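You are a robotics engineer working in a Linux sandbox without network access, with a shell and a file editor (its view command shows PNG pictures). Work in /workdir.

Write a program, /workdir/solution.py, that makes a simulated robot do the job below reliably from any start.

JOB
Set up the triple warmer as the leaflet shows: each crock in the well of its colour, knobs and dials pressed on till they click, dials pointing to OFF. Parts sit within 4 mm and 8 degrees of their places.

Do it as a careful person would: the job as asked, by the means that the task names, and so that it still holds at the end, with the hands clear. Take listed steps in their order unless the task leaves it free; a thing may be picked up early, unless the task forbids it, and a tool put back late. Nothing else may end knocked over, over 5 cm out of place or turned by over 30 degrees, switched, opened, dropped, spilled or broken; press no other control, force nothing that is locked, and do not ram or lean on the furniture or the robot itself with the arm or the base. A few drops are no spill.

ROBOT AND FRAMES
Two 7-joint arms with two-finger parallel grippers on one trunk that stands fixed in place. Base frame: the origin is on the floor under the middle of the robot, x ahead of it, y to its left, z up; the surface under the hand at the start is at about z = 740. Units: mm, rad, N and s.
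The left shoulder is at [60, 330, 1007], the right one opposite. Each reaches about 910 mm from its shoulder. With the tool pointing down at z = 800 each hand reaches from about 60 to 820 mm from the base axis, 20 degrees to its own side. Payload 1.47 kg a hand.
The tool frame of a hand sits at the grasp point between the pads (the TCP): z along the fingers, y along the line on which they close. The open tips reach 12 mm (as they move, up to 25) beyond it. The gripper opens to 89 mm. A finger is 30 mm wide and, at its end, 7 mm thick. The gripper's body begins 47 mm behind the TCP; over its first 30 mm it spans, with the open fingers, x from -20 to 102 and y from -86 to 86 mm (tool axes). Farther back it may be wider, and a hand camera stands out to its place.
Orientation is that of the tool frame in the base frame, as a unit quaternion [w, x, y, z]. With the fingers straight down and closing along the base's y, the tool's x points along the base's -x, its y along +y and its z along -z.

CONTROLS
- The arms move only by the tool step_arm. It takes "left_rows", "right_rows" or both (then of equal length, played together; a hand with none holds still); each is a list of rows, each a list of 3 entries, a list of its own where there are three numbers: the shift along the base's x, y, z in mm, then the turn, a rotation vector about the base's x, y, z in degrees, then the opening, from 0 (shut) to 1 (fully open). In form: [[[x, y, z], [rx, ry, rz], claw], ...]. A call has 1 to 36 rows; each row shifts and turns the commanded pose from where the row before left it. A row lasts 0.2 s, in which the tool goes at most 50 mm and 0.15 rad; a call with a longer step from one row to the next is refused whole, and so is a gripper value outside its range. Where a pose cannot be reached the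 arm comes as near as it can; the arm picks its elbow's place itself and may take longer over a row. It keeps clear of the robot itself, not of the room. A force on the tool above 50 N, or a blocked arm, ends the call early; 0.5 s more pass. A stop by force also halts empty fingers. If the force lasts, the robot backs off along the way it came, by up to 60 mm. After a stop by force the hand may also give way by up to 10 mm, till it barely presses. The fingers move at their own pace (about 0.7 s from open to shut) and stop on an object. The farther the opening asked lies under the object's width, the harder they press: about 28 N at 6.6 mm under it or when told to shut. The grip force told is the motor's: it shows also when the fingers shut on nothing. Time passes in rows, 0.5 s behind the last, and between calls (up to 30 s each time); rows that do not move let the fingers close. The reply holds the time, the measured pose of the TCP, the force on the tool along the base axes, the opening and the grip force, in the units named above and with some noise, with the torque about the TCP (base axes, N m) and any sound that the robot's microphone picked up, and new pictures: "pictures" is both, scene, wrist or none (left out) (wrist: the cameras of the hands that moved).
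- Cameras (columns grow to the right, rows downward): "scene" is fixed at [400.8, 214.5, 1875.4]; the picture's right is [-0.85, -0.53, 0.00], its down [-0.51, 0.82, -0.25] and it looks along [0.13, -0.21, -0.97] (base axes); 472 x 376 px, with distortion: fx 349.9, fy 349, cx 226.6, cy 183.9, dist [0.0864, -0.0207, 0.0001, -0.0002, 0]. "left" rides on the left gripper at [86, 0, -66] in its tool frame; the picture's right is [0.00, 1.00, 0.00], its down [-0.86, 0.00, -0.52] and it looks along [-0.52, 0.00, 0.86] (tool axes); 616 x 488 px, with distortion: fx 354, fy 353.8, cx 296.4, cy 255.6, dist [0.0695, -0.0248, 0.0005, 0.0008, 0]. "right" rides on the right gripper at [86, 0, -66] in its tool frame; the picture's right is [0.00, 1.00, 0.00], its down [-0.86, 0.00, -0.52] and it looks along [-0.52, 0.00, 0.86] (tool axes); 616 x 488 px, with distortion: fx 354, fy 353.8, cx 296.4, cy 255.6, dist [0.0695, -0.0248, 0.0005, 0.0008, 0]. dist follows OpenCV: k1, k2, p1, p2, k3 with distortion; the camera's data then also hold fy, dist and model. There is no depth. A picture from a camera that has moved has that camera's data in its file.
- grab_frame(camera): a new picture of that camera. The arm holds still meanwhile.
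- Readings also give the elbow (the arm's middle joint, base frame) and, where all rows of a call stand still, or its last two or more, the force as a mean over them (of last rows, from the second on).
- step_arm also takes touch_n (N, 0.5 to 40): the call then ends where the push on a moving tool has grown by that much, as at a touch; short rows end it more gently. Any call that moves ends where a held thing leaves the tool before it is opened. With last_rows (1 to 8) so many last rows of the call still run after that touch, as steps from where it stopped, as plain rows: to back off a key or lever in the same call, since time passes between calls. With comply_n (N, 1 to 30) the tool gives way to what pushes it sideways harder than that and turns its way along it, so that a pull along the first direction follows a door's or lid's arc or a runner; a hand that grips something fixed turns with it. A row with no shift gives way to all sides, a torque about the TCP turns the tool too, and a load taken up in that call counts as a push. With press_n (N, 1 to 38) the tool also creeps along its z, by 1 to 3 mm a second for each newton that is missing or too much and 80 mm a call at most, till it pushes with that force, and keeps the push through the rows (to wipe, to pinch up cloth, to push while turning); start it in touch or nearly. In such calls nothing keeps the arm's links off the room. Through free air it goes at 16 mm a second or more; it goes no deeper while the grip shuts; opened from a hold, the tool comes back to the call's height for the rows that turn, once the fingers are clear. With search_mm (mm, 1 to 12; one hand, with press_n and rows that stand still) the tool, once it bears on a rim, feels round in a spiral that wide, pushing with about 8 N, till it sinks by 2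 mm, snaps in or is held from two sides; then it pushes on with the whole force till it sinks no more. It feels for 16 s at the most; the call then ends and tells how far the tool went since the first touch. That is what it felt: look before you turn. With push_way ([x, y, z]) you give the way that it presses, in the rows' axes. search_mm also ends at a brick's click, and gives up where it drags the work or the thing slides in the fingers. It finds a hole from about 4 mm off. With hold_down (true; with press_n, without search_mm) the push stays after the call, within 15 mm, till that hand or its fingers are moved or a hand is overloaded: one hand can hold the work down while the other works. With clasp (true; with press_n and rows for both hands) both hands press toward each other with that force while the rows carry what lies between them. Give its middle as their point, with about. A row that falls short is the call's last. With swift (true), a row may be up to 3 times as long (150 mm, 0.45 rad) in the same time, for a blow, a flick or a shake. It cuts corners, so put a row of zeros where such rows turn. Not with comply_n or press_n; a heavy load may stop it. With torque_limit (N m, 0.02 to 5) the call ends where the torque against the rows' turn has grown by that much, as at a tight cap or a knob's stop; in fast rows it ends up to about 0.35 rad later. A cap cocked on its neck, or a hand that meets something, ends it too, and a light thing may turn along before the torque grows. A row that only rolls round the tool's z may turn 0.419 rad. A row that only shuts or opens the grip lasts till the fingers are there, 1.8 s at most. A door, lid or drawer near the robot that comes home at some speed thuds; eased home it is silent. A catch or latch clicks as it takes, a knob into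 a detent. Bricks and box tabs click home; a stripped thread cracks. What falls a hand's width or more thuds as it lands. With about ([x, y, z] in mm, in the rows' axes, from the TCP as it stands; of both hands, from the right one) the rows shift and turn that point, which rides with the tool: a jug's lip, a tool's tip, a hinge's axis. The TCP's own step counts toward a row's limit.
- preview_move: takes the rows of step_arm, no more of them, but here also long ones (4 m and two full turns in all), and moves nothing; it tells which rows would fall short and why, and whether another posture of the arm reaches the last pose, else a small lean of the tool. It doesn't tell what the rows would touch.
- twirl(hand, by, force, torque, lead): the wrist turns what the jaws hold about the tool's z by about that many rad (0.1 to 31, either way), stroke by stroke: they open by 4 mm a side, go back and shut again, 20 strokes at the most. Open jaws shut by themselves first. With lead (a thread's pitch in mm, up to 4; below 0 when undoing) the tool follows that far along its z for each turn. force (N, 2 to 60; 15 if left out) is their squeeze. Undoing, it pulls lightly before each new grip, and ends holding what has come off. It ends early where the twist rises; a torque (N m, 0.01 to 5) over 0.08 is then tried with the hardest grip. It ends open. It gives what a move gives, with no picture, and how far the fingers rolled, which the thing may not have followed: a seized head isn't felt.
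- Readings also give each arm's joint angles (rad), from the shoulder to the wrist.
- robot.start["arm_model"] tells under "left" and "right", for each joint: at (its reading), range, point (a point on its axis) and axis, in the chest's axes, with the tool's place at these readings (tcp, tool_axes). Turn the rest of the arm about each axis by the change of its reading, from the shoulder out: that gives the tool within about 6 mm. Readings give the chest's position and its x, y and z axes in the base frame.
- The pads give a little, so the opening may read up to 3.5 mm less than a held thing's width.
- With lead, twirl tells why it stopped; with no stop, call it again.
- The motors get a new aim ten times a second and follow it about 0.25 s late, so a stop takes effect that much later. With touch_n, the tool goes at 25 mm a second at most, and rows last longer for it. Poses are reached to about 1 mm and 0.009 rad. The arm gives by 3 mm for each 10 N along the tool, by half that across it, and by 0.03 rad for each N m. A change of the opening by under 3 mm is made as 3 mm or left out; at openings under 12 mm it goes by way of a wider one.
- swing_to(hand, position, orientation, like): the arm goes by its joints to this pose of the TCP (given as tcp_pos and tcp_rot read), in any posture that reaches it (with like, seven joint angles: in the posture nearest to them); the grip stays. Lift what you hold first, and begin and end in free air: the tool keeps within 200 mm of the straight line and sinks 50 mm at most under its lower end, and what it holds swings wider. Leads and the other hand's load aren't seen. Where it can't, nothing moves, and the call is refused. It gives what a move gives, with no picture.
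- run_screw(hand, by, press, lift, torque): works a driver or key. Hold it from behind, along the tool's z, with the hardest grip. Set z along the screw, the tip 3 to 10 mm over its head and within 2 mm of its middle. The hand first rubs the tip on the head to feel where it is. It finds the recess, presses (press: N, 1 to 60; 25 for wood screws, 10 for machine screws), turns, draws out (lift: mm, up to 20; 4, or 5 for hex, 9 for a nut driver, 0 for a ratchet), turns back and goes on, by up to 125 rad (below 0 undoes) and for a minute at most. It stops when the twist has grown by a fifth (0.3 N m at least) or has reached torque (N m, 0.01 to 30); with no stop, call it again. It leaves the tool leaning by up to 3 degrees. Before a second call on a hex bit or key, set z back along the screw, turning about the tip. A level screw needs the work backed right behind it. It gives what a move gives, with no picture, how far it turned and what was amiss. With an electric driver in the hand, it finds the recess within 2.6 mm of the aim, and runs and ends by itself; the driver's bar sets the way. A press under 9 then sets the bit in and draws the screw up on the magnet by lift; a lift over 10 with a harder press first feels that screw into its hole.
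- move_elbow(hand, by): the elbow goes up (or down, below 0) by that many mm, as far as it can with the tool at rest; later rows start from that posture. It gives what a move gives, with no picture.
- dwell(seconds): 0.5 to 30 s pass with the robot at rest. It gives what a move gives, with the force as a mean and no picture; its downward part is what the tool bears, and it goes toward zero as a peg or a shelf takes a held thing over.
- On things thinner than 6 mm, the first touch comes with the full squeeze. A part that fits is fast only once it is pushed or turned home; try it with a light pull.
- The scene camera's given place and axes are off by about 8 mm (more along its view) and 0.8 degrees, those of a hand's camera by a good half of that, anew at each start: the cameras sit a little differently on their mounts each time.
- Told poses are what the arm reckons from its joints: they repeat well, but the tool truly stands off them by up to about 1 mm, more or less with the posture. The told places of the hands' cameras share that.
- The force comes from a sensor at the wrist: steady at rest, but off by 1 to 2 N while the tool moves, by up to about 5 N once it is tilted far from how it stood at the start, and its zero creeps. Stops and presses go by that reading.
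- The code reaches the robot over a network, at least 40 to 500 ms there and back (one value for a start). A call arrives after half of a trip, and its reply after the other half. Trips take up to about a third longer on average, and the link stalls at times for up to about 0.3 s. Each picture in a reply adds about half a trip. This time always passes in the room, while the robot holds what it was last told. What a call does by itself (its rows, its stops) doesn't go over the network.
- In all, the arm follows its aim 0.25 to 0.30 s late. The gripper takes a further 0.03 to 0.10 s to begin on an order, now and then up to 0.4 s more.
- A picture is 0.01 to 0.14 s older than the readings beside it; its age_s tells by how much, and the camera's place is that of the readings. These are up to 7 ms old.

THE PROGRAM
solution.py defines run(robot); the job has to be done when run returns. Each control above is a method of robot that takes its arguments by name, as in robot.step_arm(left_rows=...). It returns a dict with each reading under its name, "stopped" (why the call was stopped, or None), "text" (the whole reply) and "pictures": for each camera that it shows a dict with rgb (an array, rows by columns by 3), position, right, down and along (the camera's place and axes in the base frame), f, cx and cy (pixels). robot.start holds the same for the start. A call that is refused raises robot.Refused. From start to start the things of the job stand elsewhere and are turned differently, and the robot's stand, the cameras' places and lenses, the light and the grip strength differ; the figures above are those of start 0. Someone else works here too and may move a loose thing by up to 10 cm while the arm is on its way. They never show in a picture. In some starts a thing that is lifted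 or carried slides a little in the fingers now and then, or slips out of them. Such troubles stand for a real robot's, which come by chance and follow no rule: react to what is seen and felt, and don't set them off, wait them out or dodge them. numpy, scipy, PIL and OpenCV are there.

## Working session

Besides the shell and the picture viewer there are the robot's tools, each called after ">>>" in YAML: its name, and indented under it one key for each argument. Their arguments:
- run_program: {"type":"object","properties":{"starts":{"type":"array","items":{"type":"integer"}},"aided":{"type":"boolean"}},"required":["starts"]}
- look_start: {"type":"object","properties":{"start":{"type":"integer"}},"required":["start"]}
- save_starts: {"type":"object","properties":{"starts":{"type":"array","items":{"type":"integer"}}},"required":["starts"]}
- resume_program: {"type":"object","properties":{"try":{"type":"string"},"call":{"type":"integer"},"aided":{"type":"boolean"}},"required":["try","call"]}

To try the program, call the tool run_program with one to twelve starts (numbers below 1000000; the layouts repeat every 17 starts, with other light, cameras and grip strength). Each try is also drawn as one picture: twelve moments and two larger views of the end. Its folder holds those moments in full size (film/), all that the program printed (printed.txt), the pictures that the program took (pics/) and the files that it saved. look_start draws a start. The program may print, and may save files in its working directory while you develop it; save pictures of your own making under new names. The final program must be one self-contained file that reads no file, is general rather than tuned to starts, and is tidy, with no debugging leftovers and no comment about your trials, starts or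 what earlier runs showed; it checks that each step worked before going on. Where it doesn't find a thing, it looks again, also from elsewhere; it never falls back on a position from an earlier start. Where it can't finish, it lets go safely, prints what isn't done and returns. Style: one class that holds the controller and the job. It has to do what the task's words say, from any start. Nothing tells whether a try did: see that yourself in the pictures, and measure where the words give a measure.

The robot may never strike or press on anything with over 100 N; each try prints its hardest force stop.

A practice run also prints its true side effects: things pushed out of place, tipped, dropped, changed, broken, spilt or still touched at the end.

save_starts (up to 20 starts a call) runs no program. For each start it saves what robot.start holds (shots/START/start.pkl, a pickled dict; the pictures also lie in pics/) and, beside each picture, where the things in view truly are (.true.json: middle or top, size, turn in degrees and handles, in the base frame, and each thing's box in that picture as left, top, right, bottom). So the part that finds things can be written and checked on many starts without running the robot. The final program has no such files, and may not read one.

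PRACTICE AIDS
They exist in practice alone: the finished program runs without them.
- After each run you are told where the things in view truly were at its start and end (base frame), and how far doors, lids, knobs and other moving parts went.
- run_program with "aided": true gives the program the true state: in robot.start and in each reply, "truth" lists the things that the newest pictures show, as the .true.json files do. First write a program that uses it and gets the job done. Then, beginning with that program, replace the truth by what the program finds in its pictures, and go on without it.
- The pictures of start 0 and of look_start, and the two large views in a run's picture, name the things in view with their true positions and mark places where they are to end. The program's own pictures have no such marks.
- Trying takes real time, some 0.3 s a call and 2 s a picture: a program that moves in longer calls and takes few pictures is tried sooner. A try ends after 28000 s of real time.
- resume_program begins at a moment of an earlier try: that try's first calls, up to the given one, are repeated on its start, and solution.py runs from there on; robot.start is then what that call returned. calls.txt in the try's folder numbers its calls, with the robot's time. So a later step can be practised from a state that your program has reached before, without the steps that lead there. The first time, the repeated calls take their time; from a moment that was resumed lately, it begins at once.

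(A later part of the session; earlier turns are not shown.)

```bash
cd /workdir && cat src/d_parts.py; cat dev/q33.py dev/q34.py; cat dev/ld.py dev/tail.py
```

```text
# ---------------------------------------------------------------------------------------------
# The parts.  A part's frame lies in the middle of its foot, z toward its top.
# ---------------------------------------------------------------------------------------------

def lathe(*profile):
    """Shape of a turned part.  The profile lists r, z and the corner's radius, out along the foot
    and back over the top; a radius of None marks a corner that shows no edge."""
    corners = np.array([corner[:2] for corner in profile], float)
    sides = unit(np.roll(corners, -1, 0) - corners)
    normals = np.c_[sides[:, 1], -sides[:, 0]]
    cuts = np.array([[0.8 * (corner[2] or 0)] for corner in profile])
    chamfered = np.hstack([corners - cuts * np.roll(sides, 1, 0), corners + cuts * sides]).reshape(-1, 2)
    field = polygon_field(np.where((chamfered == 0) & [True, False], -30, chamfered))

    def solid(points):
        return field(np.hypot(points[..., 0], points[..., 1]), points[..., 2])

    def rim(index, eye):
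        corner, fillet, before, after = corners[index], profile[index][2], normals[index - 1], normals[index]
        points, tangents = circle(*corner)
        outward, sight = np.cross(tangents, UP), eye - points
        sight = np.c_[np.sum(sight * outward, 1), sight[:, 2]]
        first, second = sight @ before, sight @ after
        skyline = first * second < 0
        normal = unit(np.where(skyline[:, None], np.abs(np.c_[second, first]) @ [before, after], before + after))
        inset = fillet * (normal - (before + after) / (1 + before @ after))
        shown = skyline | ((first > 0) & (fillet < 1.5))
        return (points + inset[:, :1] * outward + inset[:, 1:] * UP)[shown], tangents[shown]

    def flanks(index, eye):
        (r0, z0), (r1, z1), (out, up) = corners[index], corners[index + 1], normals[index]
        cosine = (out * r0 + up * (z0 - eye[2])) / (out * np.hypot(*eye[:2]) + 1e-9)
        angles = heading(eye) + np.degrees(np.arccos(cosine)) * np.array([1, -1]) if abs(cosine) < 0.9 else []
        return [placed(turn("z", angle), line((r0, 0, z0 + 1), (r1, 0, z1 - 1))) for angle in angles]

    def outline(eye):
        curves = [rim(i, eye) for i, corner in enumerate(profile) if corner[2] is not None]
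        for i in range(len(profile) - 1):
            if profile[i + 1][1] - profile[i][1] > 5:
                curves += flanks(i, eye)
        return unhidden(joined(curves), solid, eye)

    hull = np.vstack([circle(r, z)[0][::3] for r, z in corners if r > 0])
    return Record(solid=solid, outline=outline, hull=hull, radius=corners[:, 0].max(), height=corners[:, 1].max())


def plate(half_thickness, *half_profile):
    """Shape of a flat, symmetric part; the profile lists y and z from the foot upward."""
    right = np.array(half_profile, float)
    corners = np.vstack([right, right[::-1] * [-1, 1]])
    field = polygon_field(corners)
    edges = joined([line((x, *a), (x, *b)) for x in (-half_thickness, half_thickness)
                    for a, b in zip(corners, np.roll(corners, -1, 0))])
    sides = np.cross(edges[1], [1, 0, 0])

    def solid(points):
        return bounded(np.abs(points[..., 0]) - half_thickness, field(points[..., 1], points[..., 2]))

    def outline(eye):
        sight = eye - edges[0]
        skyline = np.sum(sight * sides, 1) * sight[:, 0] * edges[0][:, 0] < 0
        return unhidden((edges[0][skyline], edges[1][skyline]), solid, eye)

    return Record(solid=solid, outline=outline, hull=edges[0][::4], radius=right[:, 0].max(), height=right[:, 1].max())


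def unhidden(curve, solid, eye):
    shown = solid(sight_lines(curve[0], eye, 100)).min(1) > -0.6
    return curve[0][shown], curve[1][shown]


SHAPES = {
    "rest": plate(3, (15, 0), (15, 31), (27, 51.5), (26.9, 84.7), (13.6, 84.7), (10.2, 60), (5, 56)),
    "dial": lathe((0, 13, None), (3.3, 13, None), (3.3, 0, 0), (15.5, 0, 0.5), (15.65, 16.9, 0), (14.35, 18, 0),
                  (0, 18, None)),
    "crock": lathe((0, 0, None), (44.2, 0, 3.8), (44.2, 63.5, None), (51, 63.5, 2), (51, 75, 1.4), (47.2, 75, 0),
                   (47.2, 68, None), (39.9, 68, 0), (39.9, 5, None), (0, 5, None)),
    "lid": lathe((0, 8, None), (39.7, 0, None), (44.5, 0, 0), (44.5, 5, 0.8), (39.7, 5, 0), (11.2, 12, 0),
                 (11.2, 14, 0), (6.2, 14, None), (6.2, 28, 1.4), (0, 28, None)),
    "knob": lathe((0, 15, None), (7, 15, None), (7, 0, 0), (10.4, 0, 1), (10.4, 15, None), (15, 18.5, 3.5),
                  (15, 27, 2.4), (0, 27, None)),
    "cup": lathe((0, 0, None), (17, 0, 3), (17, 62, 0.5), (13.75, 62, 0), (13.75, 3, None), (0, 3, None)),
}
MARK = joined([line((2.5, y, 18), (13.8, y, 18), 1.4) for y in (-1.65, 1.65)] + [line((1.9, -1.1, 18), (1.9, 1.1, 18), 0.7)])
TEMPLATE_POINTS, TEMPLATE_REACH, EDGE_BINS, CUBE = 36, 21, 12, 48
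RESTING_TILTS = {"rest": (0, 90), "dial": (0, 28, 90, 180), "crock": (0,), "lid": (0,), "knob": (0, 82, 180),
                 "cup": (0, 90, 180)}


def stance(kind, tilt, yaw):
    """Pose of a part that rests on z = 0 with its middle over the origin."""
    shape = SHAPES[kind]
    pose = turn("z", yaw) @ turn("y", tilt) @ shift(z=-shape.height / 2)
    return shift(z=-carry(pose, shape.hull)[..., 2].min(-1)) @ pose


def stances(kind):
    for tilt in RESTING_TILTS[kind]:
        step = 360 if tilt % 180 == 0 and kind != "rest" else 45 if tilt < 45 and kind != "rest" else 20
        for yaw in range(0, 360, step):
            yield tilt, stance(kind, tilt, yaw)


def middle_of(kind, pose):
    return spot(pose, z=SHAPES[kind].height / 2)


def tilt_of(pose):
    return angle_between(pose[..., :3, 2], UP)


def levelled(kind, pose):
    return shift(*middle_of(kind, pose)) @ turn("z", heading(pose[:3, 0])) @ shift(z=-SHAPES[kind].height / 2)


def fit_part(kind, pose, views, screens, slack, pivot=None, marked=False, **options):
    """Fits a part's pose.  The slack counts in the pivot's frame, by default a level one at the part's middle."""
    pivot = shift(*middle_of(kind, pose)) if pivot is None else pivot
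    inner = inverse(pivot) @ pose

    def outline(eye):
        eye = spot(inverse(inner), *eye)
        return placed(inner, joined([SHAPES[kind].outline(eye)] + [MARK] * int(marked and angle_between(eye, UP) < 68)))
    return fit(outline, pivot, views, slack, screens, **options) @ inner


def best_fit(kind, starts, views, screens, slack):
    """The best of the poses that these near ones lead to, and its support."""
    poses = [fit_part(kind, start, views, screens, slack, start, rounds=((4, 3), (2, 2))) for start in starts]
    return max(((pose, support(SHAPES[kind].outline, pose, views, screens)) for pose in poses), key=lambda fit: fit[1])


def rate(kind, pose, views, screens):
    """How well a part at this pose matches the pictures.

    The support is that of the outline's weaker sides, so that a stray line alone doesn't count.
    The evidence also grows with the length of outline that is matched.
    """
    curves = [seen_outline(SHAPES[kind].outline, pose, view, screens) for view in views]
    values = np.hstack([edge_support(view, *placed(pose, curve))[0] for view, curve in zip(views, curves)])
    if len(values) < 12:
        return 0.0, 0.0
    points = joined(curves)[0]
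    spokes = points[:, 1:] - [0, SHAPES[kind].height / 2] if kind == "rest" else carry(pose, points) - middle_of(kind, pose)
    sides = np.int32((heading(spokes) + 180) / 60) % 6
    means = np.bincount(sides, values, 6) / (np.bincount(sides, minlength=6) + 1)
    return np.sort(means)[:3].mean(), np.sum(values - 0.3)


def refined(kind, pose, views, screens):
    """The match that a rough pose leads to."""
    pose = fit_part(kind, pose, views, screens, (4, 4, 4, 6, 6, 6), rounds=((5, 4, 3), (3, 2)))
    support, evidence = rate(kind, pose, views, screens)
    return Record(kind=kind, pose=pose, support=support, evidence=evidence)


def polished(match, views, screens):
    """A match that is freed from a near miss by fitting again from poses a little off it."""
    centred = shift(z=SHAPES[match.kind].height / 2)
    for jolt in np.vstack([np.diag([5, 5, 4, 7, 7, 7]) * sign for sign in (1, -1, 0.6, -0.6)]):
        other = refined(match.kind, match.pose @ centred @ twist(jolt) @ inverse(centred), views, screens)
        match = other if other.evidence > match.evidence else match
    return match


def distinct(matches):
    """The matches that lie apart from all better ones, the best first."""
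    kept = []
    for match in sorted(matches, key=lambda match: -match.evidence):
        if all(np.abs(match.pose - other.pose)[:3, 2:].max(0) @ [15, 1] > 5 for other in kept):
            kept.append(match)
    return kept


def hunt(kind, views, place, reach, floors, screens):
    """The best match of a part that rests on one of these floors within reach of a place."""
    shape, tilts = SHAPES[kind], RESTING_TILTS[kind]
    offsets = plan_grid((0, 0, 0), (reach + 0.1, reach + 0.1), 3.0).reshape(-1, 3)
    guesses = []
    for floor, (tilt, pose) in itertools.product(floors, stances(kind)):
        pose = shift(place[0], place[1], floor) @ pose
        sums, counts = np.zeros(len(offsets)), np.full(len(offsets), 6.0)
        for view in views:
            points, tangents = placed(pose, shape.outline(spot(inverse(pose) @ view.eye)))
            some = slice(None, None, 1 + len(points) // 45)
            values, shown = rough_support(view, points[some], tangents[some], offsets)
            sums, counts = sums + values.sum(1), counts + shown.sum(1)
        best = np.argmax(sums / counts)
        guesses.append((sums[best] / counts[best], tilt, shift(*offsets[best]) @ pose))
    guesses.sort(key=lambda guess: -guess[0])
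    leaders = [guess for tilt in tilts for guess in [guess for guess in guesses if guess[1] == tilt][:2]]
    matches = [refined(kind, guess[2], views, screens) for guess in sorted(leaders, key=lambda guess: -guess[0])[:8]]
    return max(matches, key=lambda match: match.evidence)


def even_turns(step):
    """Rotations that spread the z axis evenly over all directions, about this many degrees apart."""
    return np.array([turn("z", yaw) @ turn("y", tilt) for tilt in range(0, 181, step)
                     for yaw in np.linspace(0, 360, 1 + int(360 / step * np.sin(np.radians(tilt))), endpoint=False)])


@functools.cache
def templates(kind):
    """All attitudes of a part about its middle, and its outline as seen from all directions."""
    shape, centred = SHAPES[kind], shift(z=-SHAPES[kind].height / 2)
    attitudes = even_turns(15 if shape.radius > 40 else 18)
    if kind == "rest":
        attitudes = (attitudes[:, None] @ turn("z", np.arange(0, 180, 22.5))).reshape(-1, 4, 4)
    directions = even_turns(10)[:, :3, 2]
    curves = [placed(centred, shape.outline(300 * direction - spot(centred) + 0.1)) for direction in directions]
    some = [np.int32(np.linspace(0, len(curve[0]) - 1, TEMPLATE_POINTS)) for curve in curves]
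    points, tangents = (np.array([curve[i][rows] for curve, rows in zip(curves, some)]) for i in (0, 1))
    return Record(attitudes=attitudes, directions=directions, points=points, tangents=tangents)


def edge_responses(view):
    """For each of several directions, a map at half size of how near an edge of that direction lies."""
    angles = 2 * np.pi * np.arange(EDGE_BINS) / EDGE_BINS
    along = np.array([view.edges @ np.float32([np.cos(angle), np.sin(angle)]) for angle in angles])
    spread = np.array([cv2.GaussianBlur(cv2.dilate(np.maximum(image, 0) ** 3, np.ones((3, 3))), (0, 0), 1.3)
                       for image in along])
    maps = np.int8(100 * (spread - 0.7 * spread.mean(0)))[:, ::2, ::2]
    border = 2 * TEMPLATE_REACH + 1
    return sliding_window_view(np.pad(maps, ((0, 0), (border, border), (border, border))), (border, border), (1, 2))


def rummage(kind, views, places, screens):
    """Rough poses of a part at any attitude, with its middle in the cubes around these places; the best first."""
    known, steps = templates(kind), np.arange(2 - CUBE / 2, CUBE / 2, 4)
    offsets = np.array(list(itertools.product(steps, steps, steps)))
    samples, sample_of = np.unique(np.floor(offsets / 12) * 12 + 6, axis=0, return_inverse=True)
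    responses, guesses = [edge_responses(view) for view in views], []
    for place in places:
        poses = shift(*place) @ known.attitudes
        sums, counts = np.zeros((len(poses), len(offsets)), np.float32), np.ones(len(offsets))
        for view, windows in zip(views, responses):
            tops = place + samples + 0.7 * SHAPES[kind].radius * UP
            shown = in_sight(tops, spot(view.eye), screens) & (sample(view.free, project(view, tops)) > 0)
            shown = shown[sample_of.ravel()]
            if not shown.any():
                continue
            nearest = np.argmax((spot(view.eye) - place) @ poses[:, :3, :3] @ known.directions.T, 1)
            pixels = project(view, carry(poses, known.points[nearest]))
            ahead = project(view, carry(poses, known.points[nearest] + known.tangents[nearest]))
            bins = np.int32(np.round((heading(ahead - pixels) + 90) * EDGE_BINS / 180)) % EDGE_BINS
            cells = np.clip(np.int32(np.round(pixels / 2)) + TEMPLATE_REACH + 1, 0, np.array(windows.shape[2:0:-1]) - 1)
            maps = windows[bins, cells[..., 1], cells[..., 0]].sum(1, dtype=np.int16)
            moves = np.int32(np.round((project(view, place + offsets) - project(view, place)) / 2))
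            columns, rows = np.clip(moves + TEMPLATE_REACH, 0, 2 * TEMPLATE_REACH).T
            sums += maps[:, rows, columns] * shown
            counts += shown
        scores = sums / np.float32(counts)
        for best in np.argsort(-scores.max(1))[:4]:
            pose = shift(*offsets[scores[best].argmax()]) @ poses[best] @ shift(z=-SHAPES[kind].height / 2)
            guesses.append((scores[best].max(), pose))
    return [pose for _, pose in sorted(guesses, key=lambda guess: -guess[0])]


def flipped(kind, pose):
    return pose @ shift(z=SHAPES[kind].height) @ turn("x", 180)


def mouth_contrasts(pose, views, screens):
    """For each view that shows a cup's upper end, how much more its shading varies than a closed end's can."""
    points = carry(pose, np.vstack([circle(radius, SHAPES["cup"].height)[0] for radius in (3, 6, 8.5, 11)]))
    for view in views:
        pixels, eye = project(view, points), spot(view.eye)
        shown = (sample(view.free, pixels) > 0.99) & in_sight(points, eye, screens)
        if shown.all() and angle_between(pose[:3, 2], eye - points.mean(0)) < 70:
            yield np.ptp(np.percentile(np.log(sample(view.rgb, pixels).mean(1) + 20), (5, 95))) - 0.29


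def with_mouth(pose, views, screens):
    """A cup's pose, turned over if need be so that its z points to the open end."""
    return max((pose, flipped("cup", pose)), key=lambda option: sum(mouth_contrasts(option, views, screens)))


def with_pointer(pose, views, screens):
    """A dial's pose, spun so that its x follows the red mark; None where no mark shows."""
    angles = np.arange(0, 360, 3.0)
    spokes = carry(pose @ turn("z", angles), [(r, 0, SHAPES["dial"].height) for r in (6, 8, 10, 12)])
    sums, counts = np.zeros(len(angles)), np.full(len(angles), 1e-6)
    for view in views:
        pixels = project(view, spokes)
        shown = (sample(view.free, pixels) > 0.99) & (angle_between(pose[:3, 2], spot(view.eye) - spot(pose)) < 72)
        shown &= in_sight(spokes.reshape(-1, 3), spot(view.eye), screens).reshape(shown.shape)
        if shown.any():
            red = redness(sample(view.rgb, pixels))
            sums, counts = sums + ((red - np.median(red[shown])) * shown).sum(1), counts + shown.sum(1)
    red = sums / counts
    if red.max() < 0.12:
        return None
    offsets = wrapped(angles - angles[red.argmax()])
    weights = np.maximum(red - 0.3 * red.max(), 0) * (np.abs(offsets) < 30)
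    pose = pose @ turn("z", angles[red.argmax()] + np.average(offsets, weights=weights))
    return fit_part("dial", pose, views, screens, (1, 1, 0.5, 0.5, 0.5, 10), pose, marked=True, rounds=((4, 3, 2), (2, 2, 2)))


exec(open('dev/ld.py').read())
out=[]
for pat in sys.argv[2:]:
  for run,n,d in metas(pat):
    if not d['load'] or not d['truth']: continue
    v=lv(run,n); w=with_load(v); load=w.load; kind=load.part.kind
    screens,expected=w.screens(load.part),v.tool@load.pose
    t=truth_of(v,kind,middle_of(kind,expected))
    if t is None or np.linalg.norm(middle_of(kind,expected)-t['centre'])>25: continue
    pivot = shift(*spot(expected @ load.site)) @ turn("z", heading(v.tool[:3, 1]) - 90)
    overhang = np.sign(spot(inverse(pivot) @ expected)[1]) * (kind == "crock")
    slack = (2, 1, 2, 3, 4, 3) if overhang else (2, 0.4, 2, 0.6, 4, 0.6)
    def fitted(aside, drop, lean, sag):
        start = pivot @ twist((aside, 0, -drop, -sag * overhang, lean, 0)) @ inverse(pivot) @ expected
        pose = fit_part(kind, start, [v], screens, slack, pivot)
        return support(SHAPES[kind].outline, pose, [v], screens), pose
    o=[fitted(*s) for s in itertools.product((0, 4, -4), (0, 4, 8), (0, 10, -10), (0, 4, 8) if overhang else (0,))]
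    b=max(o,key=lambda x:x[0]); e=lambda p:np.r_[middle_of(kind,p)-t['centre'],tilt_of(p)-t['tilt']]
    out.append((run,n,kind,support(SHAPES[kind].outline,expected,[v],screens),o[0][0],b[0],e(expected),e(o[0][1]),e(b[1])))
pickle.dump(out,open(sys.argv[1],'wb'))
import pickle,numpy as np
np.set_printoptions(suppress=True,precision=1,linewidth=200)
o=pickle.load(open('/tmp/a.pkl','rb'))+pickle.load(open('/tmp/b.pkl','rb'))
for k in 'rest dial crock lid knob cup'.split():
    r=[x for x in o if x[2]==k]; print(k,len(r),'support pct',np.percentile([x[4] for x in r],(5,25,50,90)).round(2)*100)
    for i,nm in ((6,'prior'),(7,'fit'),(8,'best')):
        E=np.array([x[i] for x in r]); print('   ',nm,'median',np.median(E,0),'p90 abs',np.percentile(abs(E),90,0))
    for x in r:
        if np.abs(x[7]-x[8]).max()>2 and x[5]-x[4]>0.04 or np.abs(x[7]).max()>4: print('      ',x[0][4:],x[1],'%.2f %.2f %.2f'%x[3:6],*x[6:])
import sys,pickle,glob,time
for f in sorted(glob.glob('/workdir/src/*.py')): exec(compile(open(f).read(),f,'exec'))
np.set_printoptions(suppress=True,linewidth=200,precision=2)
def load(f,tags=None,cal=True):
    d=pickle.load(open(f if f.endswith('.pkl') else '/workdir/runs/%s/survey.pkl'%f,'rb')); vs=[]
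    for l in d['log']:
        if tags and l['tag'] not in tags: continue
        v=make_view(l['pic'],l['hand'],l['tool'],l['opening'],d['mount'][l['hand']] if cal else None); v.tag=l['tag']; v.truth=l.get('truth'); v.raw=l['pic']['rgb']; vs.append(v)
    return d,vs
def sheet(ims,cols,out='dev/a.jpg'):
    h=max(i.shape[0] for i in ims); w=max(i.shape[1] for i in ims)
    ims=[cv2.copyMakeBorder(np.ascontiguousarray(i),0,h-i.shape[0],0,w-i.shape[1],0) for i in ims]
    while len(ims)%cols: ims.append(ims[0]*0)
    cv2.imwrite('/workdir/'+out,np.vstack([np.hstack(ims[i:i+cols]) for i in range(0,len(ims),cols)])[:,:,::-1],[1,92])
def truth_pose(t):
    k=t['name'].split()[-1]; S=SHAPES[k]
    return shift(*t['centre'])@turn('z',t['yaw']+90*(k=='rest'))@shift(z=-S.height/2)
def crop(v,pose,S,n=260,curves=None,screens=(),gamma=.7,size=None):
    m=spot(pose,z=S.height/2); c=project(v,m); h=(size or np.hypot(S.height/2,S.radius)*1.15)*354/np.linalg.norm(v.eye[:3,3]-m)+4
    M=np.array([[-2*h/n,0,c[0]+h],[0,-2*h/n,c[1]+h]]); raw=getattr(v,'raw',None)
    im=np.uint8(255*(cv2.warpAffine(raw if raw is not None else np.uint8(v.rgb),M,(n,n),flags=cv2.INTER_CUBIC|cv2.WARP_INVERSE_MAP)/255.)**gamma)
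    p=project(v,carry(pose,seen_outline(S.outline,pose,v,screens)[0])); p=(c+h-p)*n/2/h
    for x,y in p: cv2.circle(im,(int(x*16),int(y*16)),12,(0,255,0),-1,cv2.LINE_AA,4)
    return im
def lv(run,n):
    d=pickle.load(open(glob.glob('/workdir/runs/%s*/v/%03d.pkl'%(run,n))[0],'rb')); p=dict(d['pic']); p['rgb']=cv2.imdecode(p['rgb'],1)
    v=make_view(p,d['hand'],d['tool'],d['opening'],d['mount']); v.raw=p['rgb']; v.d=d; v.n=n; return v
def lab(im,t):
    im=np.ascontiguousarray(im).copy(); cv2.putText(im,str(t),(4,16),0,.55,(255,255,0),2); return im
def fake(n=1):
    s=pickle.load(open('/workdir/shots/%d/start.pkl'%n,'rb')); return WarmerSetup(Record(start=s,Refused=RuntimeError))
def state(v):
    w=fake(); d=v.d; w.deck=d['deck']; w.parts=[Record(kind=k,pose=p,lost_at=l,colour=None,places=[],tries=0) for k,p,l in d['parts']]
    fl=d['floors']; w.floors=[TABLE]+[(p,BOARD_SOLID if abs(spot(inverse(w.deck)@p)[1])<150 else MAT_SOLID) for p in fl[1:]]
    if len(d['fixtures'])==3: w.fixtures=list(zip(d['fixtures'],(WALL_SOLID,SILL_SOLID,LEAFLET_SOLID)))
    w.board=next((p for p,s in w.floors if s is BOARD_SOLID),None); w.ridges=[(w.board @ shift(x, y), RIDGE_SOLID) for x in (-6.5, 6.5) for y in HOLDERS if w.board is not None]
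    w.lens[v.hand]=v; w.mount[v.hand]=d['mount']
    return w
def over(v,w=None):
    im=v.raw.copy(); w=w or state(v)
    for q in w.parts:
        if q.lost_at is None:
            for x,y in project(v,carry(q.pose,seen_outline(SHAPES[q.kind].outline,q.pose,v,w.screens(q))[0])): cv2.circle(im,(int(x*16),int(y*16)),10,(0,255,0),-1,cv2.LINE_AA,4)
    return lab(im,v.n)
def truth_of(v,kind,near):
    ts=[t for t in v.d['truth'] if t['name'].split()[-1]==kind]
    return min(ts,key=lambda t:np.linalg.norm(np.array(t['centre'])-near),default=None)
def with_load(v):
    w=state(v); k,p,s=v.d['load']; part=min([q for q in w.parts if q.kind==k],key=lambda q:0 if v.d.get('held') is None else q is not w.parts[v.d['held']])
    if v.d.get('held') is None: part=Record(kind=k,pose=v.tool@p,lost_at=None); w.parts=[q for q in w.parts if q.kind!=k or np.linalg.norm(spot(q.pose)-spot(part.pose))>45]+[part]
    w.load=Record(part=part,pose=p.copy(),site=s,hand=v.hand,taken=p.copy()); return w
def metas(run):
    for f in sorted(glob.glob('/workdir/runs/%s*/v/*.pkl'%run)):
        d=pickle.load(open(f,'rb')); yield f.split('/')[-3],int(f[-7:-4]),d
def restore(run,call):
    w=fake(); d=pickle.load(open(glob.glob('runs/%s*/s/%04d.pkl'%(run,call))[0],'rb'))
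    S=dict(mat=MAT_SOLID, board=BOARD_SOLID, holder=RIDGE_SOLID, leaf=LEAFLET_SOLID, wall=WALL_SOLID, sill=SILL_SOLID, table=TABLE[1])
    for k in ('floors','fixtures','ridges'): d[k]=[(p,S[n]) for p,n in d.get(k,[])]
    vars(w).update(d); return w


# ---- development logging
import pickle, time, os, traceback
np.set_printoptions(suppress=True, linewidth=200, precision=1)
_L = open('log.txt', 'w'); _N = [0]
def _p(*a): print(*a, file=_L, flush=True)
def _f(x):
    if isinstance(x, np.ndarray) and x.shape == (4, 4): return '<%s t%.1f h%.0f>' % (' '.join('%.1f' % v for v in x[:3, 3]), min(tilt_of(x), 999), heading(x[:3, 0]))
    if isinstance(x, Record):
        if hasattr(x, 'entry'): return x.name
        if hasattr(x, 'pick'): return 'move(%s c%.1f lean%d w%.0f sp%d pick%s put%s)' % (x.hand, x.cost, x.grip.lean, x.grip.width, x.spare, _f(x.pick), _f(x.put))
        if hasattr(x, 'kind'): return x.kind + _f(x.pose) + (' s%.2f' % x.support if hasattr(x, 'support') else '')
        if hasattr(x, 'eye'): return 'view%d' % x.n
    if isinstance(x, (list, tuple)): return '[' + ' '.join(map(_f, x)) + ']'
    return str(x)[:80]
def _wrap(name, after=None):
    old = getattr(WarmerSetup, name)
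    def new(self, *a, **k):
        t = time.process_time()
        try: r = old(self, *a, **k)
        except Setback as e: _p('!!', name, e); raise
        _p('%.0f #%d' % (self.readings['time_s'], _N[0]), name, ' '.join(map(_f, a)), '->', _f(r) if r is not None else '', after(self) if after else '', 'cpu%.1f' % (time.process_time() - t))
        return r
    setattr(WarmerSetup, name, new)
for _n in 'locate plan_seating plan_relay pick_up confirm check_seated press_home find_warmer set_down find_deck_again put_back gets_shut_in comb find_again'.split(): _wrap(_n)
_loc = WarmerSetup.locate
def _locate(self, part):
    r = _loc(self, part); m = middle_of(part.kind, part.pose)
    ts = [t for t in self.readings.get('truth') or [] if t['name'].split()[-1] == part.kind]
    t = min(ts, key=lambda t: np.linalg.norm(m - t['centre']), default=None)
    if r and t and 4 < max(np.linalg.norm(m - t['centre']), abs(tilt_of(part.pose) - t['tilt']) / 2) and (np.linalg.norm(m - t['centre']) < 25 or len(ts) > 2):
        _p('WRONG #%d' % _N[0], part.kind, m, 't%.0f' % tilt_of(part.pose), t['centre'], t['tilt'])
    return r
WarmerSetup.locate = _locate
_sits = WarmerSetup.sits_in
def _si(self, seat, views):
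    r = _sits(self, seat, views); part = seat.part
    _p('   sits_in', _f(views), r, untwist(inverse(self.seat_pose(seat)) @ part.pose), '%.2f' % support(SHAPES[part.kind].outline, part.pose, views, self.screens(part)))
    return r
WarmerSetup.sits_in = _si
def _held(s):
    p = POINT_DOWN @ s.load.pose
    return 'held %s lean %.1f roll %.1f spin %.1f' % (p[:3, 3].round(1), np.degrees(np.arctan2(p[0, 2], p[2, 2])), np.degrees(np.arcsin(p[1, 2])), heading(p[:3, 0]))
_wrap('see_load', _held)
_wrap('track_deck', lambda s: _f(s.deck) + ' %.2f' % heading(s.deck[:3, 0]))
_wrap('calibrate_camera', lambda s: _f(s.deck) + str({h: untwist(m).round(1) for h, m in s.mount.items() if m is not None}))
_cmd = WarmerSetup.command
def _command(self, control, **k):
    try: r = _cmd(self, control, **k)
    except self.robot.Refused as e: _p('   REFUSED', control, str(e)[:200]); raise
    _N[0] += 1
    h = k.get('hand') or ('left' if 'left_rows' in k else 'right')
    heard = [l for l in r['text'].split('\n') if 'heard' in l]
    if control != 'grab_frame' and (r['stopped'] or heard or 'press_n' in k):
        _p('   #%d' % _N[0], control, {a: b for a, b in k.items() if a.endswith('_n') or a.endswith('_mm')}, _f(self.tool(h)), 'F', self.force(h), 'op', self.opening(h), (r['stopped'] or '')[:60], heard or '')
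    return r
WarmerSetup.command = _command
_look = WarmerSetup.look; _V = [0]; os.makedirs('v', exist_ok=True)
def _lk(self, hand):
    v = _look(self, hand); v.n = _V[0]; _V[0] += 1; p = dict(self.readings['pictures'][hand])
    p['rgb'] = cv2.imencode('.jpg', p['rgb'], [1, 97, cv2.IMWRITE_JPEG_SAMPLING_FACTOR, cv2.IMWRITE_JPEG_SAMPLING_FACTOR_444])[1]
    pickle.dump(dict(pic=p, hand=hand, tool=v.tool, opening=v.opening, mount=self.mount[hand], deck=self.deck, call=_N[0], truth=self.readings.get('truth'),
                     parts=[(q.kind, q.pose, q.lost_at) for q in self.parts], floors=[f[0] for f in self.floors], fixtures=[f[0] for f in self.fixtures],
                     load=self.load and (self.load.part.kind, self.load.pose, self.load.site)), open('v/%03d.pkl' % v.n, 'wb'))
    return v
WarmerSetup.look = _lk
_SOL = dict(mat=MAT_SOLID, board=BOARD_SOLID, holder=RIDGE_SOLID, leaf=LEAFLET_SOLID, wall=WALL_SOLID, sill=SILL_SOLID, table=TABLE[1])
_att = WarmerSetup.attempt; os.makedirs('s', exist_ok=True)
def _attempt(self, step, *a):
    d = {k: v for k, v in vars(self).items() if k not in ('robot', 'readings', 'lens')}
    for k in ('floors', 'fixtures', 'ridges'): d[k] = [(p, n) for p, f in d[k] for n in _SOL if _SOL[n] is f]
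    pickle.dump(d, open('s/%04d.pkl' % _N[0], 'wb'))
    return _att(self, step, *a)
WarmerSetup.attempt = _attempt
def _restore(self, d):
    for k in ('floors', 'fixtures', 'ridges'): d[k] = [(p, _SOL[n]) for p, n in d[k]]
    vars(self).update(d)
_STATE = None
def _resumed(robot):
    w = WarmerSetup(robot); call, d = pickle.loads(_STATE); _restore(w, d); _N[0] = call
    for h in HANDS: w.look(h)
    w.survey = lambda: None; w.seats_all = w.seats
    if any(s.part for s in w.seats): w.fetch_out = lambda part: True
    inst = w.install; w.install = lambda seat: seat.done or inst(seat)
    return w
def _hook(w): w.run()
def run(robot):
    try: _hook(_resumed(robot) if _STATE else WarmerSetup(robot))
    except Exception: traceback.print_exc(file=_L); _L.flush(); raise
    finally: _p('cpu', time.process_time())
```

```bash
cd /workdir && ls -la /tmp/a.pkl /tmp/b.pkl; python dev/q34.py | head -120
```

```text
-rw-r--r-- 1 agent agent 60840 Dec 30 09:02 /tmp/a.pkl
-rw-r--r-- 1 agent agent 70906 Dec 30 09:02 /tmp/b.pkl
rest 93 support pct [50. 57. 62. 68.]
    prior median [-0.4 -0.1 -1.  -0.4] p90 abs [1.7 1.3 3.2 1.6]
    fit median [-0.6 -0.2 -1.5  0.1] p90 abs [1.7 1.2 3.9 1.2]
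    best median [-0.7 -0.2 -2.2  0.4] p90 abs [2.5 1.3 6.5 3.3]
       start36 40 0.45 0.47 0.64 [ 0.2  0.1 -1.4 -0.7] [ 0.1  0.4 -1.5 -0.5] [ 0.4  0.6 -5.9  3.4]
       start36 41 0.51 0.52 0.56 [ 0.5 -0.4 -5.2 -4.5] [ 0.3 -0.1 -5.3 -4.6] [-2.5 -0.1 -5.8 -1.6]
       start36 42 0.57 0.59 0.60 [ 0.9 -0.2 -5.7 -4.9] [ 1.  -0.5 -6.2 -4.8] [-0.  -0.5 -7.7 -4.5]
       start36 43 0.49 0.52 0.54 [ 0.8  0.3 -6.5 -4.6] [ 0.3  0.4 -6.2 -4.7] [-2.4  0.4 -9.9 -3.5]
       start36 44 0.59 0.60 0.61 [-0.2  0.2 -5.8 -4.7] [ 0.1  0.1 -6.1 -4.7] [ -3.1   0.4 -10.3  -3.6]
       start36 45 0.52 0.54 0.63 [-0.9  0.  -6.4  3.6] [-1.  -0.1 -6.2  4.1] [-3.2 -0.1 -5.5  0.5]
       start36 62 0.63 0.63 0.70 [ 2.   0.4 -3.1 -0.6] [ 1.7  0.3 -3.6 -0.4] [ 2.7  0.3 -8.2  2.6]
       start37 41 0.43 0.51 0.57 [-1.8 -0.5 -0.3 -0.9] [-2.5 -0.8 -1.8 -0.8] [-2.8 -0.7 -7.5  2.5]
       start39 43 0.58 0.57 0.64 [-1.4  0.3  0.6  0.3] [-2.   0.5 -0.2  0.6] [-3.2  0.5 -6.6  3.5]
       start19 45 0.36 0.44 0.62 [ 0.6 -0.6  3.6 -0.8] [ 1.3 -0.4  4.4  0.3] [-1.2  0.  -2.6  0.8]
       start29 40 0.24 0.45 0.72 [-2.9 -1.2  3.5 -4.6] [-2.2 -1.2  3.3  1. ] [ 2.  -0.8 -0.2  1.2]
       start44 41 0.50 0.53 0.58 [-1.5  0.1 -0.7 -0.7] [-1.9  0.4 -1.5 -0.9] [-0.3  0.7 -3.8  5.1]
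       start30 42 0.46 0.52 0.61 [ 0.6 -1.  -1.  -0.8] [-0.  -0.8 -0.8 -0.6] [-0.3 -0.8 -5.8  2.5]
       start31 38 0.60 0.59 0.60 [-0.4 -0.2 -1.9 -0.7] [-1.1 -0.1 -4.3 -0.5] [-1.5 -0.1 -6.4 -0. ]
       start31 39 0.57 0.63 0.63 [-0.9  0.2 -3.2  0.2] [-0.9  0.3 -4.6  0.1] [-0.9  0.3 -4.6  0.1]
       start32 45 0.48 0.54 0.67 [ 1.6 -1.3 -0.5 -0.9] [ 0.9 -1.2 -1.9 -0.8] [ 0.8 -1.3 -6.5  2.7]
dial 90 support pct [46. 56. 61. 69.]
    prior median [ 0.1 -0.2  0.1  0.2] p90 abs [1.4 1.3 1.4 0.6]
    fit median [-0.1 -0.   0.1  0.2] p90 abs [1.3 1.3 1.1 0.7]
    best median [-0.2  0.  -0.1  0.2] p90 abs [1.4 1.3 1.5 0.6]
       start39 49 0.25 0.49 0.63 [ 1.2  2.  -0.4  0.5] [-0.1  0.9  0.3  5.5] [-0.6  0.7  0.2  0.7]
       start44 61 0.13 0.37 0.61 [-1.  -0.7  0.3  0.4] [-1.1  0.4 -0.   4.3] [-1.1  1.  -0.3  0.5]
       start32 240 0.16 0.51 0.63 [-0.2  0.  -0.5  0.1] [ 0.3 -0.8 -1.   5.9] [ 0.  -0.6 -1.9  0.5]
       start32 241 0.45 0.49 0.66 [ 0.7 -0.5 -1.2 -5.8] [ 0.5 -0.4 -1.  -5.4] [ 0.  -0.1 -2.1 -0.7]
crock 79 support pct [39. 58. 67. 75.]
    prior median [ 0.2 -0.2  0.8 -0.7] p90 abs [1.5 1.7 2.2 2.4]
    fit median [-0.1 -0.   0.6 -0.1] p90 abs [1.8 1.6 2.3 0.9]
    best median [-0.1  0.1  0.4 -0. ] p90 abs [1.7 1.5 1.8 0.7]
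       start37 79 0.22 0.34 0.53 [ 0.7 -1.4  4.2 -2.8] [-0.6 -0.   3.7 -0.5] [-1.6 -0.9 -0.   0.2]
       start39 87 0.25 0.38 0.70 [ 0.7 -0.7  1.9 -1.7] [-1.9 -0.8  3.1  0.5] [-1.9 -0.5 -0.3 -0.2]
       start21 99 0.30 0.43 0.67 [ 1.4 -1.7  2.8 -2.9] [ 1.8 -1.7  2.3 -1.5] [-0.   1.   0.9 -0. ]
       start40 100 0.31 0.54 0.70 [ 1.  -1.2  2.3 -2.4] [-0.5 -1.   3.4 -0.5] [-0.2 -1.3  0.8 -0.4]
       start30 301 0.23 0.27 0.67 [ 0.  -1.5  4.6 -3.7] [ 1.8 -1.5  4.8 -2.3] [ 0.5  1.1  0.8 -0.6]
       start31 93 0.33 0.48 0.69 [-0.7 -1.3  1.8 -1.8] [ 0.2  0.3  2.6 -0.2] [ 0.2  0.2  0.2 -0.4]
       start32 266 0.35 0.43 0.68 [ 0.5 -1.4  3.6 -1.9] [ 0.9 -0.3  3.3 -1.2] [ 1.2 -1.3  0.2 -0.3]
lid 150 support pct [24. 55. 59. 72.]
    prior median [ 0.4 -0.3  0.3 -0.1] p90 abs [1.4 1.5 1.9 5. ]
    fit median [ 0.3 -0.1  0.4  0.1] p90 abs [1.2 1.2 1.6 3.6]
    best median [ 0.4 -0.2  0.4  0.3] p90 abs [1.3 1.2 1.6 2.6]
       start37 93 0.18 0.24 0.64 [-0.9  0.4  7.6  0.1] [-2.   1.7  8.1  4. ] [-1.7  0.3  1.6  1.1]
       start37 105 0.26 0.31 0.62 [-0.6  0.5  5.   0.2] [-1.3  0.7  4.8  1. ] [-1.3  0.8  0.9  0.5]
       start19 320 0.17 0.21 0.69 [-0.3 -0.   6.3 -0.7] [-0.1 -1.6  7.6  0.7] [-0.6 -0.8 -0.4 -0.2]
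       start21 130 0.47 0.47 0.67 [-0.1  0.7  0.1  0.2] [-0.2  0.6  0.1  0.2] [ 4.9  3.2 -1.1  4.2]
       start29 97 0.00 0.00 0.64 [ 1.5 -1.4 -0.3 -0.7] [ 1.5 -1.4 -0.3 -0.7] [ 3.  -6.2 -8.3  7.2]
       start44 109 0.56 0.28 0.77 [-1.   0.1  0.3 -0.8] [-1.   0.7  0.3 -0.5] [-0.6 -6.1 -9.4  5.3]
       start44 121 0.56 0.65 0.75 [ 0.7 -0.7 -0.5  0. ] [ 0.2 -0.  -0.6  1. ] [ 5.4 -5.  -5.7  5.6]
       start30 361 0.38 0.61 0.78 [-0.9 -0.7  3.3 -3.6] [ 0.1  0.3  4.4 -4. ] [-0.6 -0.4 -0.2  0.2]
       start30 367 0.27 0.36 0.46 [  2.7   0.4  -1.  -17.1] [  0.8  -0.6  -2.5 -15.5] [-0.1 -0.4 -0.8 -3.9]
       start30 368 0.41 0.44 0.56 [-0.2 -1.4 -0.3 -4.3] [-0.1 -1.  -0.8 -3.6] [ 0.7 -0.6  0.7  0.3]
       start30 377 0.18 0.32 0.55 [  1.6   0.8  -1.7 -10.4] [  0.1  -0.1  -2.3 -10.1] [ 0.1  0.5  0.1 -1. ]
       start30 385 0.20 0.22 0.55 [0.8 0.2 7.4 0.4] [1.3 0.7 8.  0.7] [1.2 0.3 0.6 0.5]
       start30 387 0.24 0.30 0.53 [  2.2  -2.8  -0.4 -11.4] [  2.   -1.3   1.1 -10.6] [ 1.8 -2.8 -2.  -0.8]
       start30 388 0.24 0.34 0.54 [ 0.9 -3.1 -3.9 -4.3] [ 1.4 -1.3 -2.9 -4.5] [ 1.3 -0.9 -1.6  3.2]
       start30 389 0.21 0.22 0.40 [ 1.3 -3.2 -2.  -6.5] [ 1.4 -2.9 -1.9 -6.2] [ 1.5 -0.4 -1.2  2.5]
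       start30 397 0.28 0.30 0.61 [  2.1  -2.    0.  -10.4] [ 1.5 -1.6  0.2 -9.5] [ 1.  -0.1  0.8 -0.6]
       start30 399 0.16 0.26 0.44 [ 1.6 -0.6 -0.3 -7.4] [ 0.4  0.1  0.4 -6.3] [ 0.3  0.1  1.3 -0.8]
       start30 423 0.29 0.35 0.58 [ 0.6 -1.   0.9 -6.3] [-0.2 -0.1  1.9 -6. ] [ 0.4 -0.7  1.1 -0.2]
       start30 433 0.26 0.44 0.56 [  1.3  -2.1  -1.  -12.8] [ 0.2 -0.4 -1.  -8.8] [ 0.6 -0.6  1.  -0.8]
       start30 435 0.30 0.48 0.56 [ 1.3 -1.7  0.6 -7.8] [ 0.1  0.2 -1.9 -7.8] [ 0.7 -0.9  0.8  0. ]
       start30 443 0.25 0.31 0.58 [ 1.6 -1.5  0.2 -9.2] [ 1.2 -1.5  1.1 -9.3] [ 0.6 -0.8  0.9 -0.1]
       start30 447 0.11 0.20 0.72 [-2.4  0.2  8.1 -1.2] [-2.5  0.6  6.7 -3. ] [-0.7  0.1  0.9  0.4]
       start30 461 0.20 0.22 0.57 [-0.1 -0.7  4.9  0.4] [ 0.3 -0.7  4.3  0.7] [ 0.1 -0.5  1.   0.8]
       start30 463 0.24 0.33 0.48 [ 1.7 -1.9 -0.7 -9.8] [ 0.8 -0.7  1.4 -9.7] [ 1.6 -1.4 -1.5  0.5]
       start30 465 0.11 0.23 0.57 [  3.9  -3.3  -2.6 -11.6] [ 1.5 -1.  -1.3 -5.6] [ 0.7 -0.2  0.6 -0.4]
       start31 100 0.56 0.63 0.68 [-0.3 -0.2 -0.   0.2] [ 0.   0.1 -0.1  0.6] [ 4.3  4.1 -4.6  6.7]
knob 99 support pct [41. 49. 57. 63.]
    prior median [ 0.3 -0.1 -0.5 -0.8] p90 abs [1.6 1.6 2.3 5.8]
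    fit median [ 0.5 -0.1  0.4 -0.5] p90 abs [1.9 1.8 2.  5.7]
    best median [ 0.4 -0.1  0.1  0.4] p90 abs [1.8 1.8 2.2 6.6]
       start34 127 0.32 0.37 0.37 [ 0.1 -1.4 -2.4 -7.5] [ 0.3 -1.1 -1.8 -6.2] [ 0.3 -1.1 -1.8 -6.2]
       start34 128 0.38 0.44 0.44 [-0.3 -1.1 -1.3 -7.8] [ 0.2 -0.3 -0.2 -7.3] [ 0.2 -0.3 -0.2 -7.3]
       start34 129 0.31 0.37 0.37 [ 0.7 -0.6 -0.6 -7.9] [ 0.8 -0.2  0.2 -7.6] [-0.9 -1.2 -2.2 -3.5]
       start37 112 0.40 0.46 0.46 [-1.4  1.2  0.3 -4.8] [-0.9  0.4  0.2 -4.2] [-0.9  0.4  0.2 -4.2]
       start37 120 0.72 0.79 0.79 [ 1.1  1.3  0.7 -4.9] [ 1.2  1.6  2.4 -6.1] [ 1.2  1.6  2.4 -6.1]
       start37 125 0.40 0.46 0.52 [-0.6  0.1 -0.5 -0.8] [-0.7 -0.2 -0.1 -0.8] [ -1.6   0.8  -0.5 -10.9]
       start37 129 0.14 0.41 0.45 [-1.4  0.  -1.8 -5.6] [-1.4 -0.1  0.7 -4.8] [-2.4  1.8 -0.9  6.2]
       start37 130 0.45 0.47 0.47 [ -2.6   2.3  -1.  -13.7] [ -2.3   2.2  -1.  -13.5] [-2.   2.  -1.6 -6.7]
       start39 140 0.31 0.56 0.62 [ 0.9  1.1 -0.4  1.6] [-0.3  0.3 -0.7  1.7] [-1.6 -1.   0.2 -8.9]
       start19 337 0.37 0.42 0.49 [ 0.2 -1.6  0.9 -2.7] [ 0.1 -1.9  0.7 -2.7] [-0.1 -1.1  0.3 -0.7]
       start29 126 0.56 0.56 0.65 [ 1.6  0.4  0.7 -1.6] [ 1.9  0.7  1.  -1.6] [ 0.  -0.4 -2.   8.3]
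       start29 133 0.03 0.62 0.64 [-2.6 -1.2 -3.3 -7.5] [ 0.4 -0.9 -1.7 -7.8] [ 1.1 -0.9 -1.2 -2.3]
       start29 134 0.56 0.58 0.58 [ 0.1 -1.7 -3.1 -7.3] [ 0.4 -1.6 -1.9 -6.9] [-0.2 -1.4 -2.9 -6. ]
       start29 135 0.61 0.59 0.62 [ 0.9 -1.6 -2.3 -7.7] [ 1.  -1.7 -2.  -7.6] [ 0.6 -1.6 -2.8 -6.6]
       start29 136 0.58 0.62 0.63 [-0.  -1.  -1.4 -7.8] [ 0.  -0.7 -1.1 -7.6] [-0.4 -0.7 -1.6 -6.5]
       start44 135 0.40 0.42 0.42 [ 0.8 -0.1 -0.7 -6.9] [ 1.4  0.5  0.4 -6.2] [ 1.4  0.5  0.4 -6.2]
       start48 141 0.11 0.67 0.69 [ 0.3  1.  -3.1 -5.6] [ 0.6 -0.8 -2.4 -5.6] [ 0.7  0.6 -1.7  3.3]
       start48 159 0.36 0.61 0.71 [-0.1  0.5  1.3  0.2] [-0.  -0.5 -0.7  0.3] [ 0.3 -1.2 -1.6  8.8]
cup 39 support pct [47. 68. 74. 79.]
    prior median [ 0.2 -0.2  0.   0.1] p90 abs [  1.2   1.1   1.6 176.4]
    fit median [ 0.4 -0.1  0.1  0.2] p90 abs [  1.5   1.3   1.5 175.2]
    best median [ 0.3 -0.2  0.1  0.2] p90 abs [  1.3   1.4   1.  174.9]
       start39 170 0.28 0.58 0.75 [-0.6  0.2 -0.1 -0.5] [-2.8  0.4 -1.4 -0.7] [-1.1  0.3  1.4  0.2]
       start19 353 0.26 0.68 0.68 [  -0.3   -0.1   -0.1 -175.9] [  -0.1   -0.3   -0.7 -174.4] [  -0.1   -0.3   -0.7 -174.4]
       start19 357 0.43 0.50 0.53 [   0.3    0.3    2.1 -179.8] [   1.3   -0.     2.1 -179.3] [   1.3    0.     0.1 -178.7]
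       start19 358 0.37 0.40 0.44 [   0.8   -1.1    1.6 -178.9] [   0.9   -0.8    1.6 -178.7] [   0.6   -0.6   -0.5 -177.2]
       start19 359 0.33 0.44 0.49 [   0.7   -0.3    1.6 -178.7] [   0.8   -0.1    2.1 -178.8] [   0.2    0.    -0.3 -177. ]
       start19 360 0.41 0.47 0.48 [   1.5   -0.2    0.3 -178.7] [   1.5   -0.2   -0.1 -178.7] [   1.1   -0.2   -0.6 -178.4]
```

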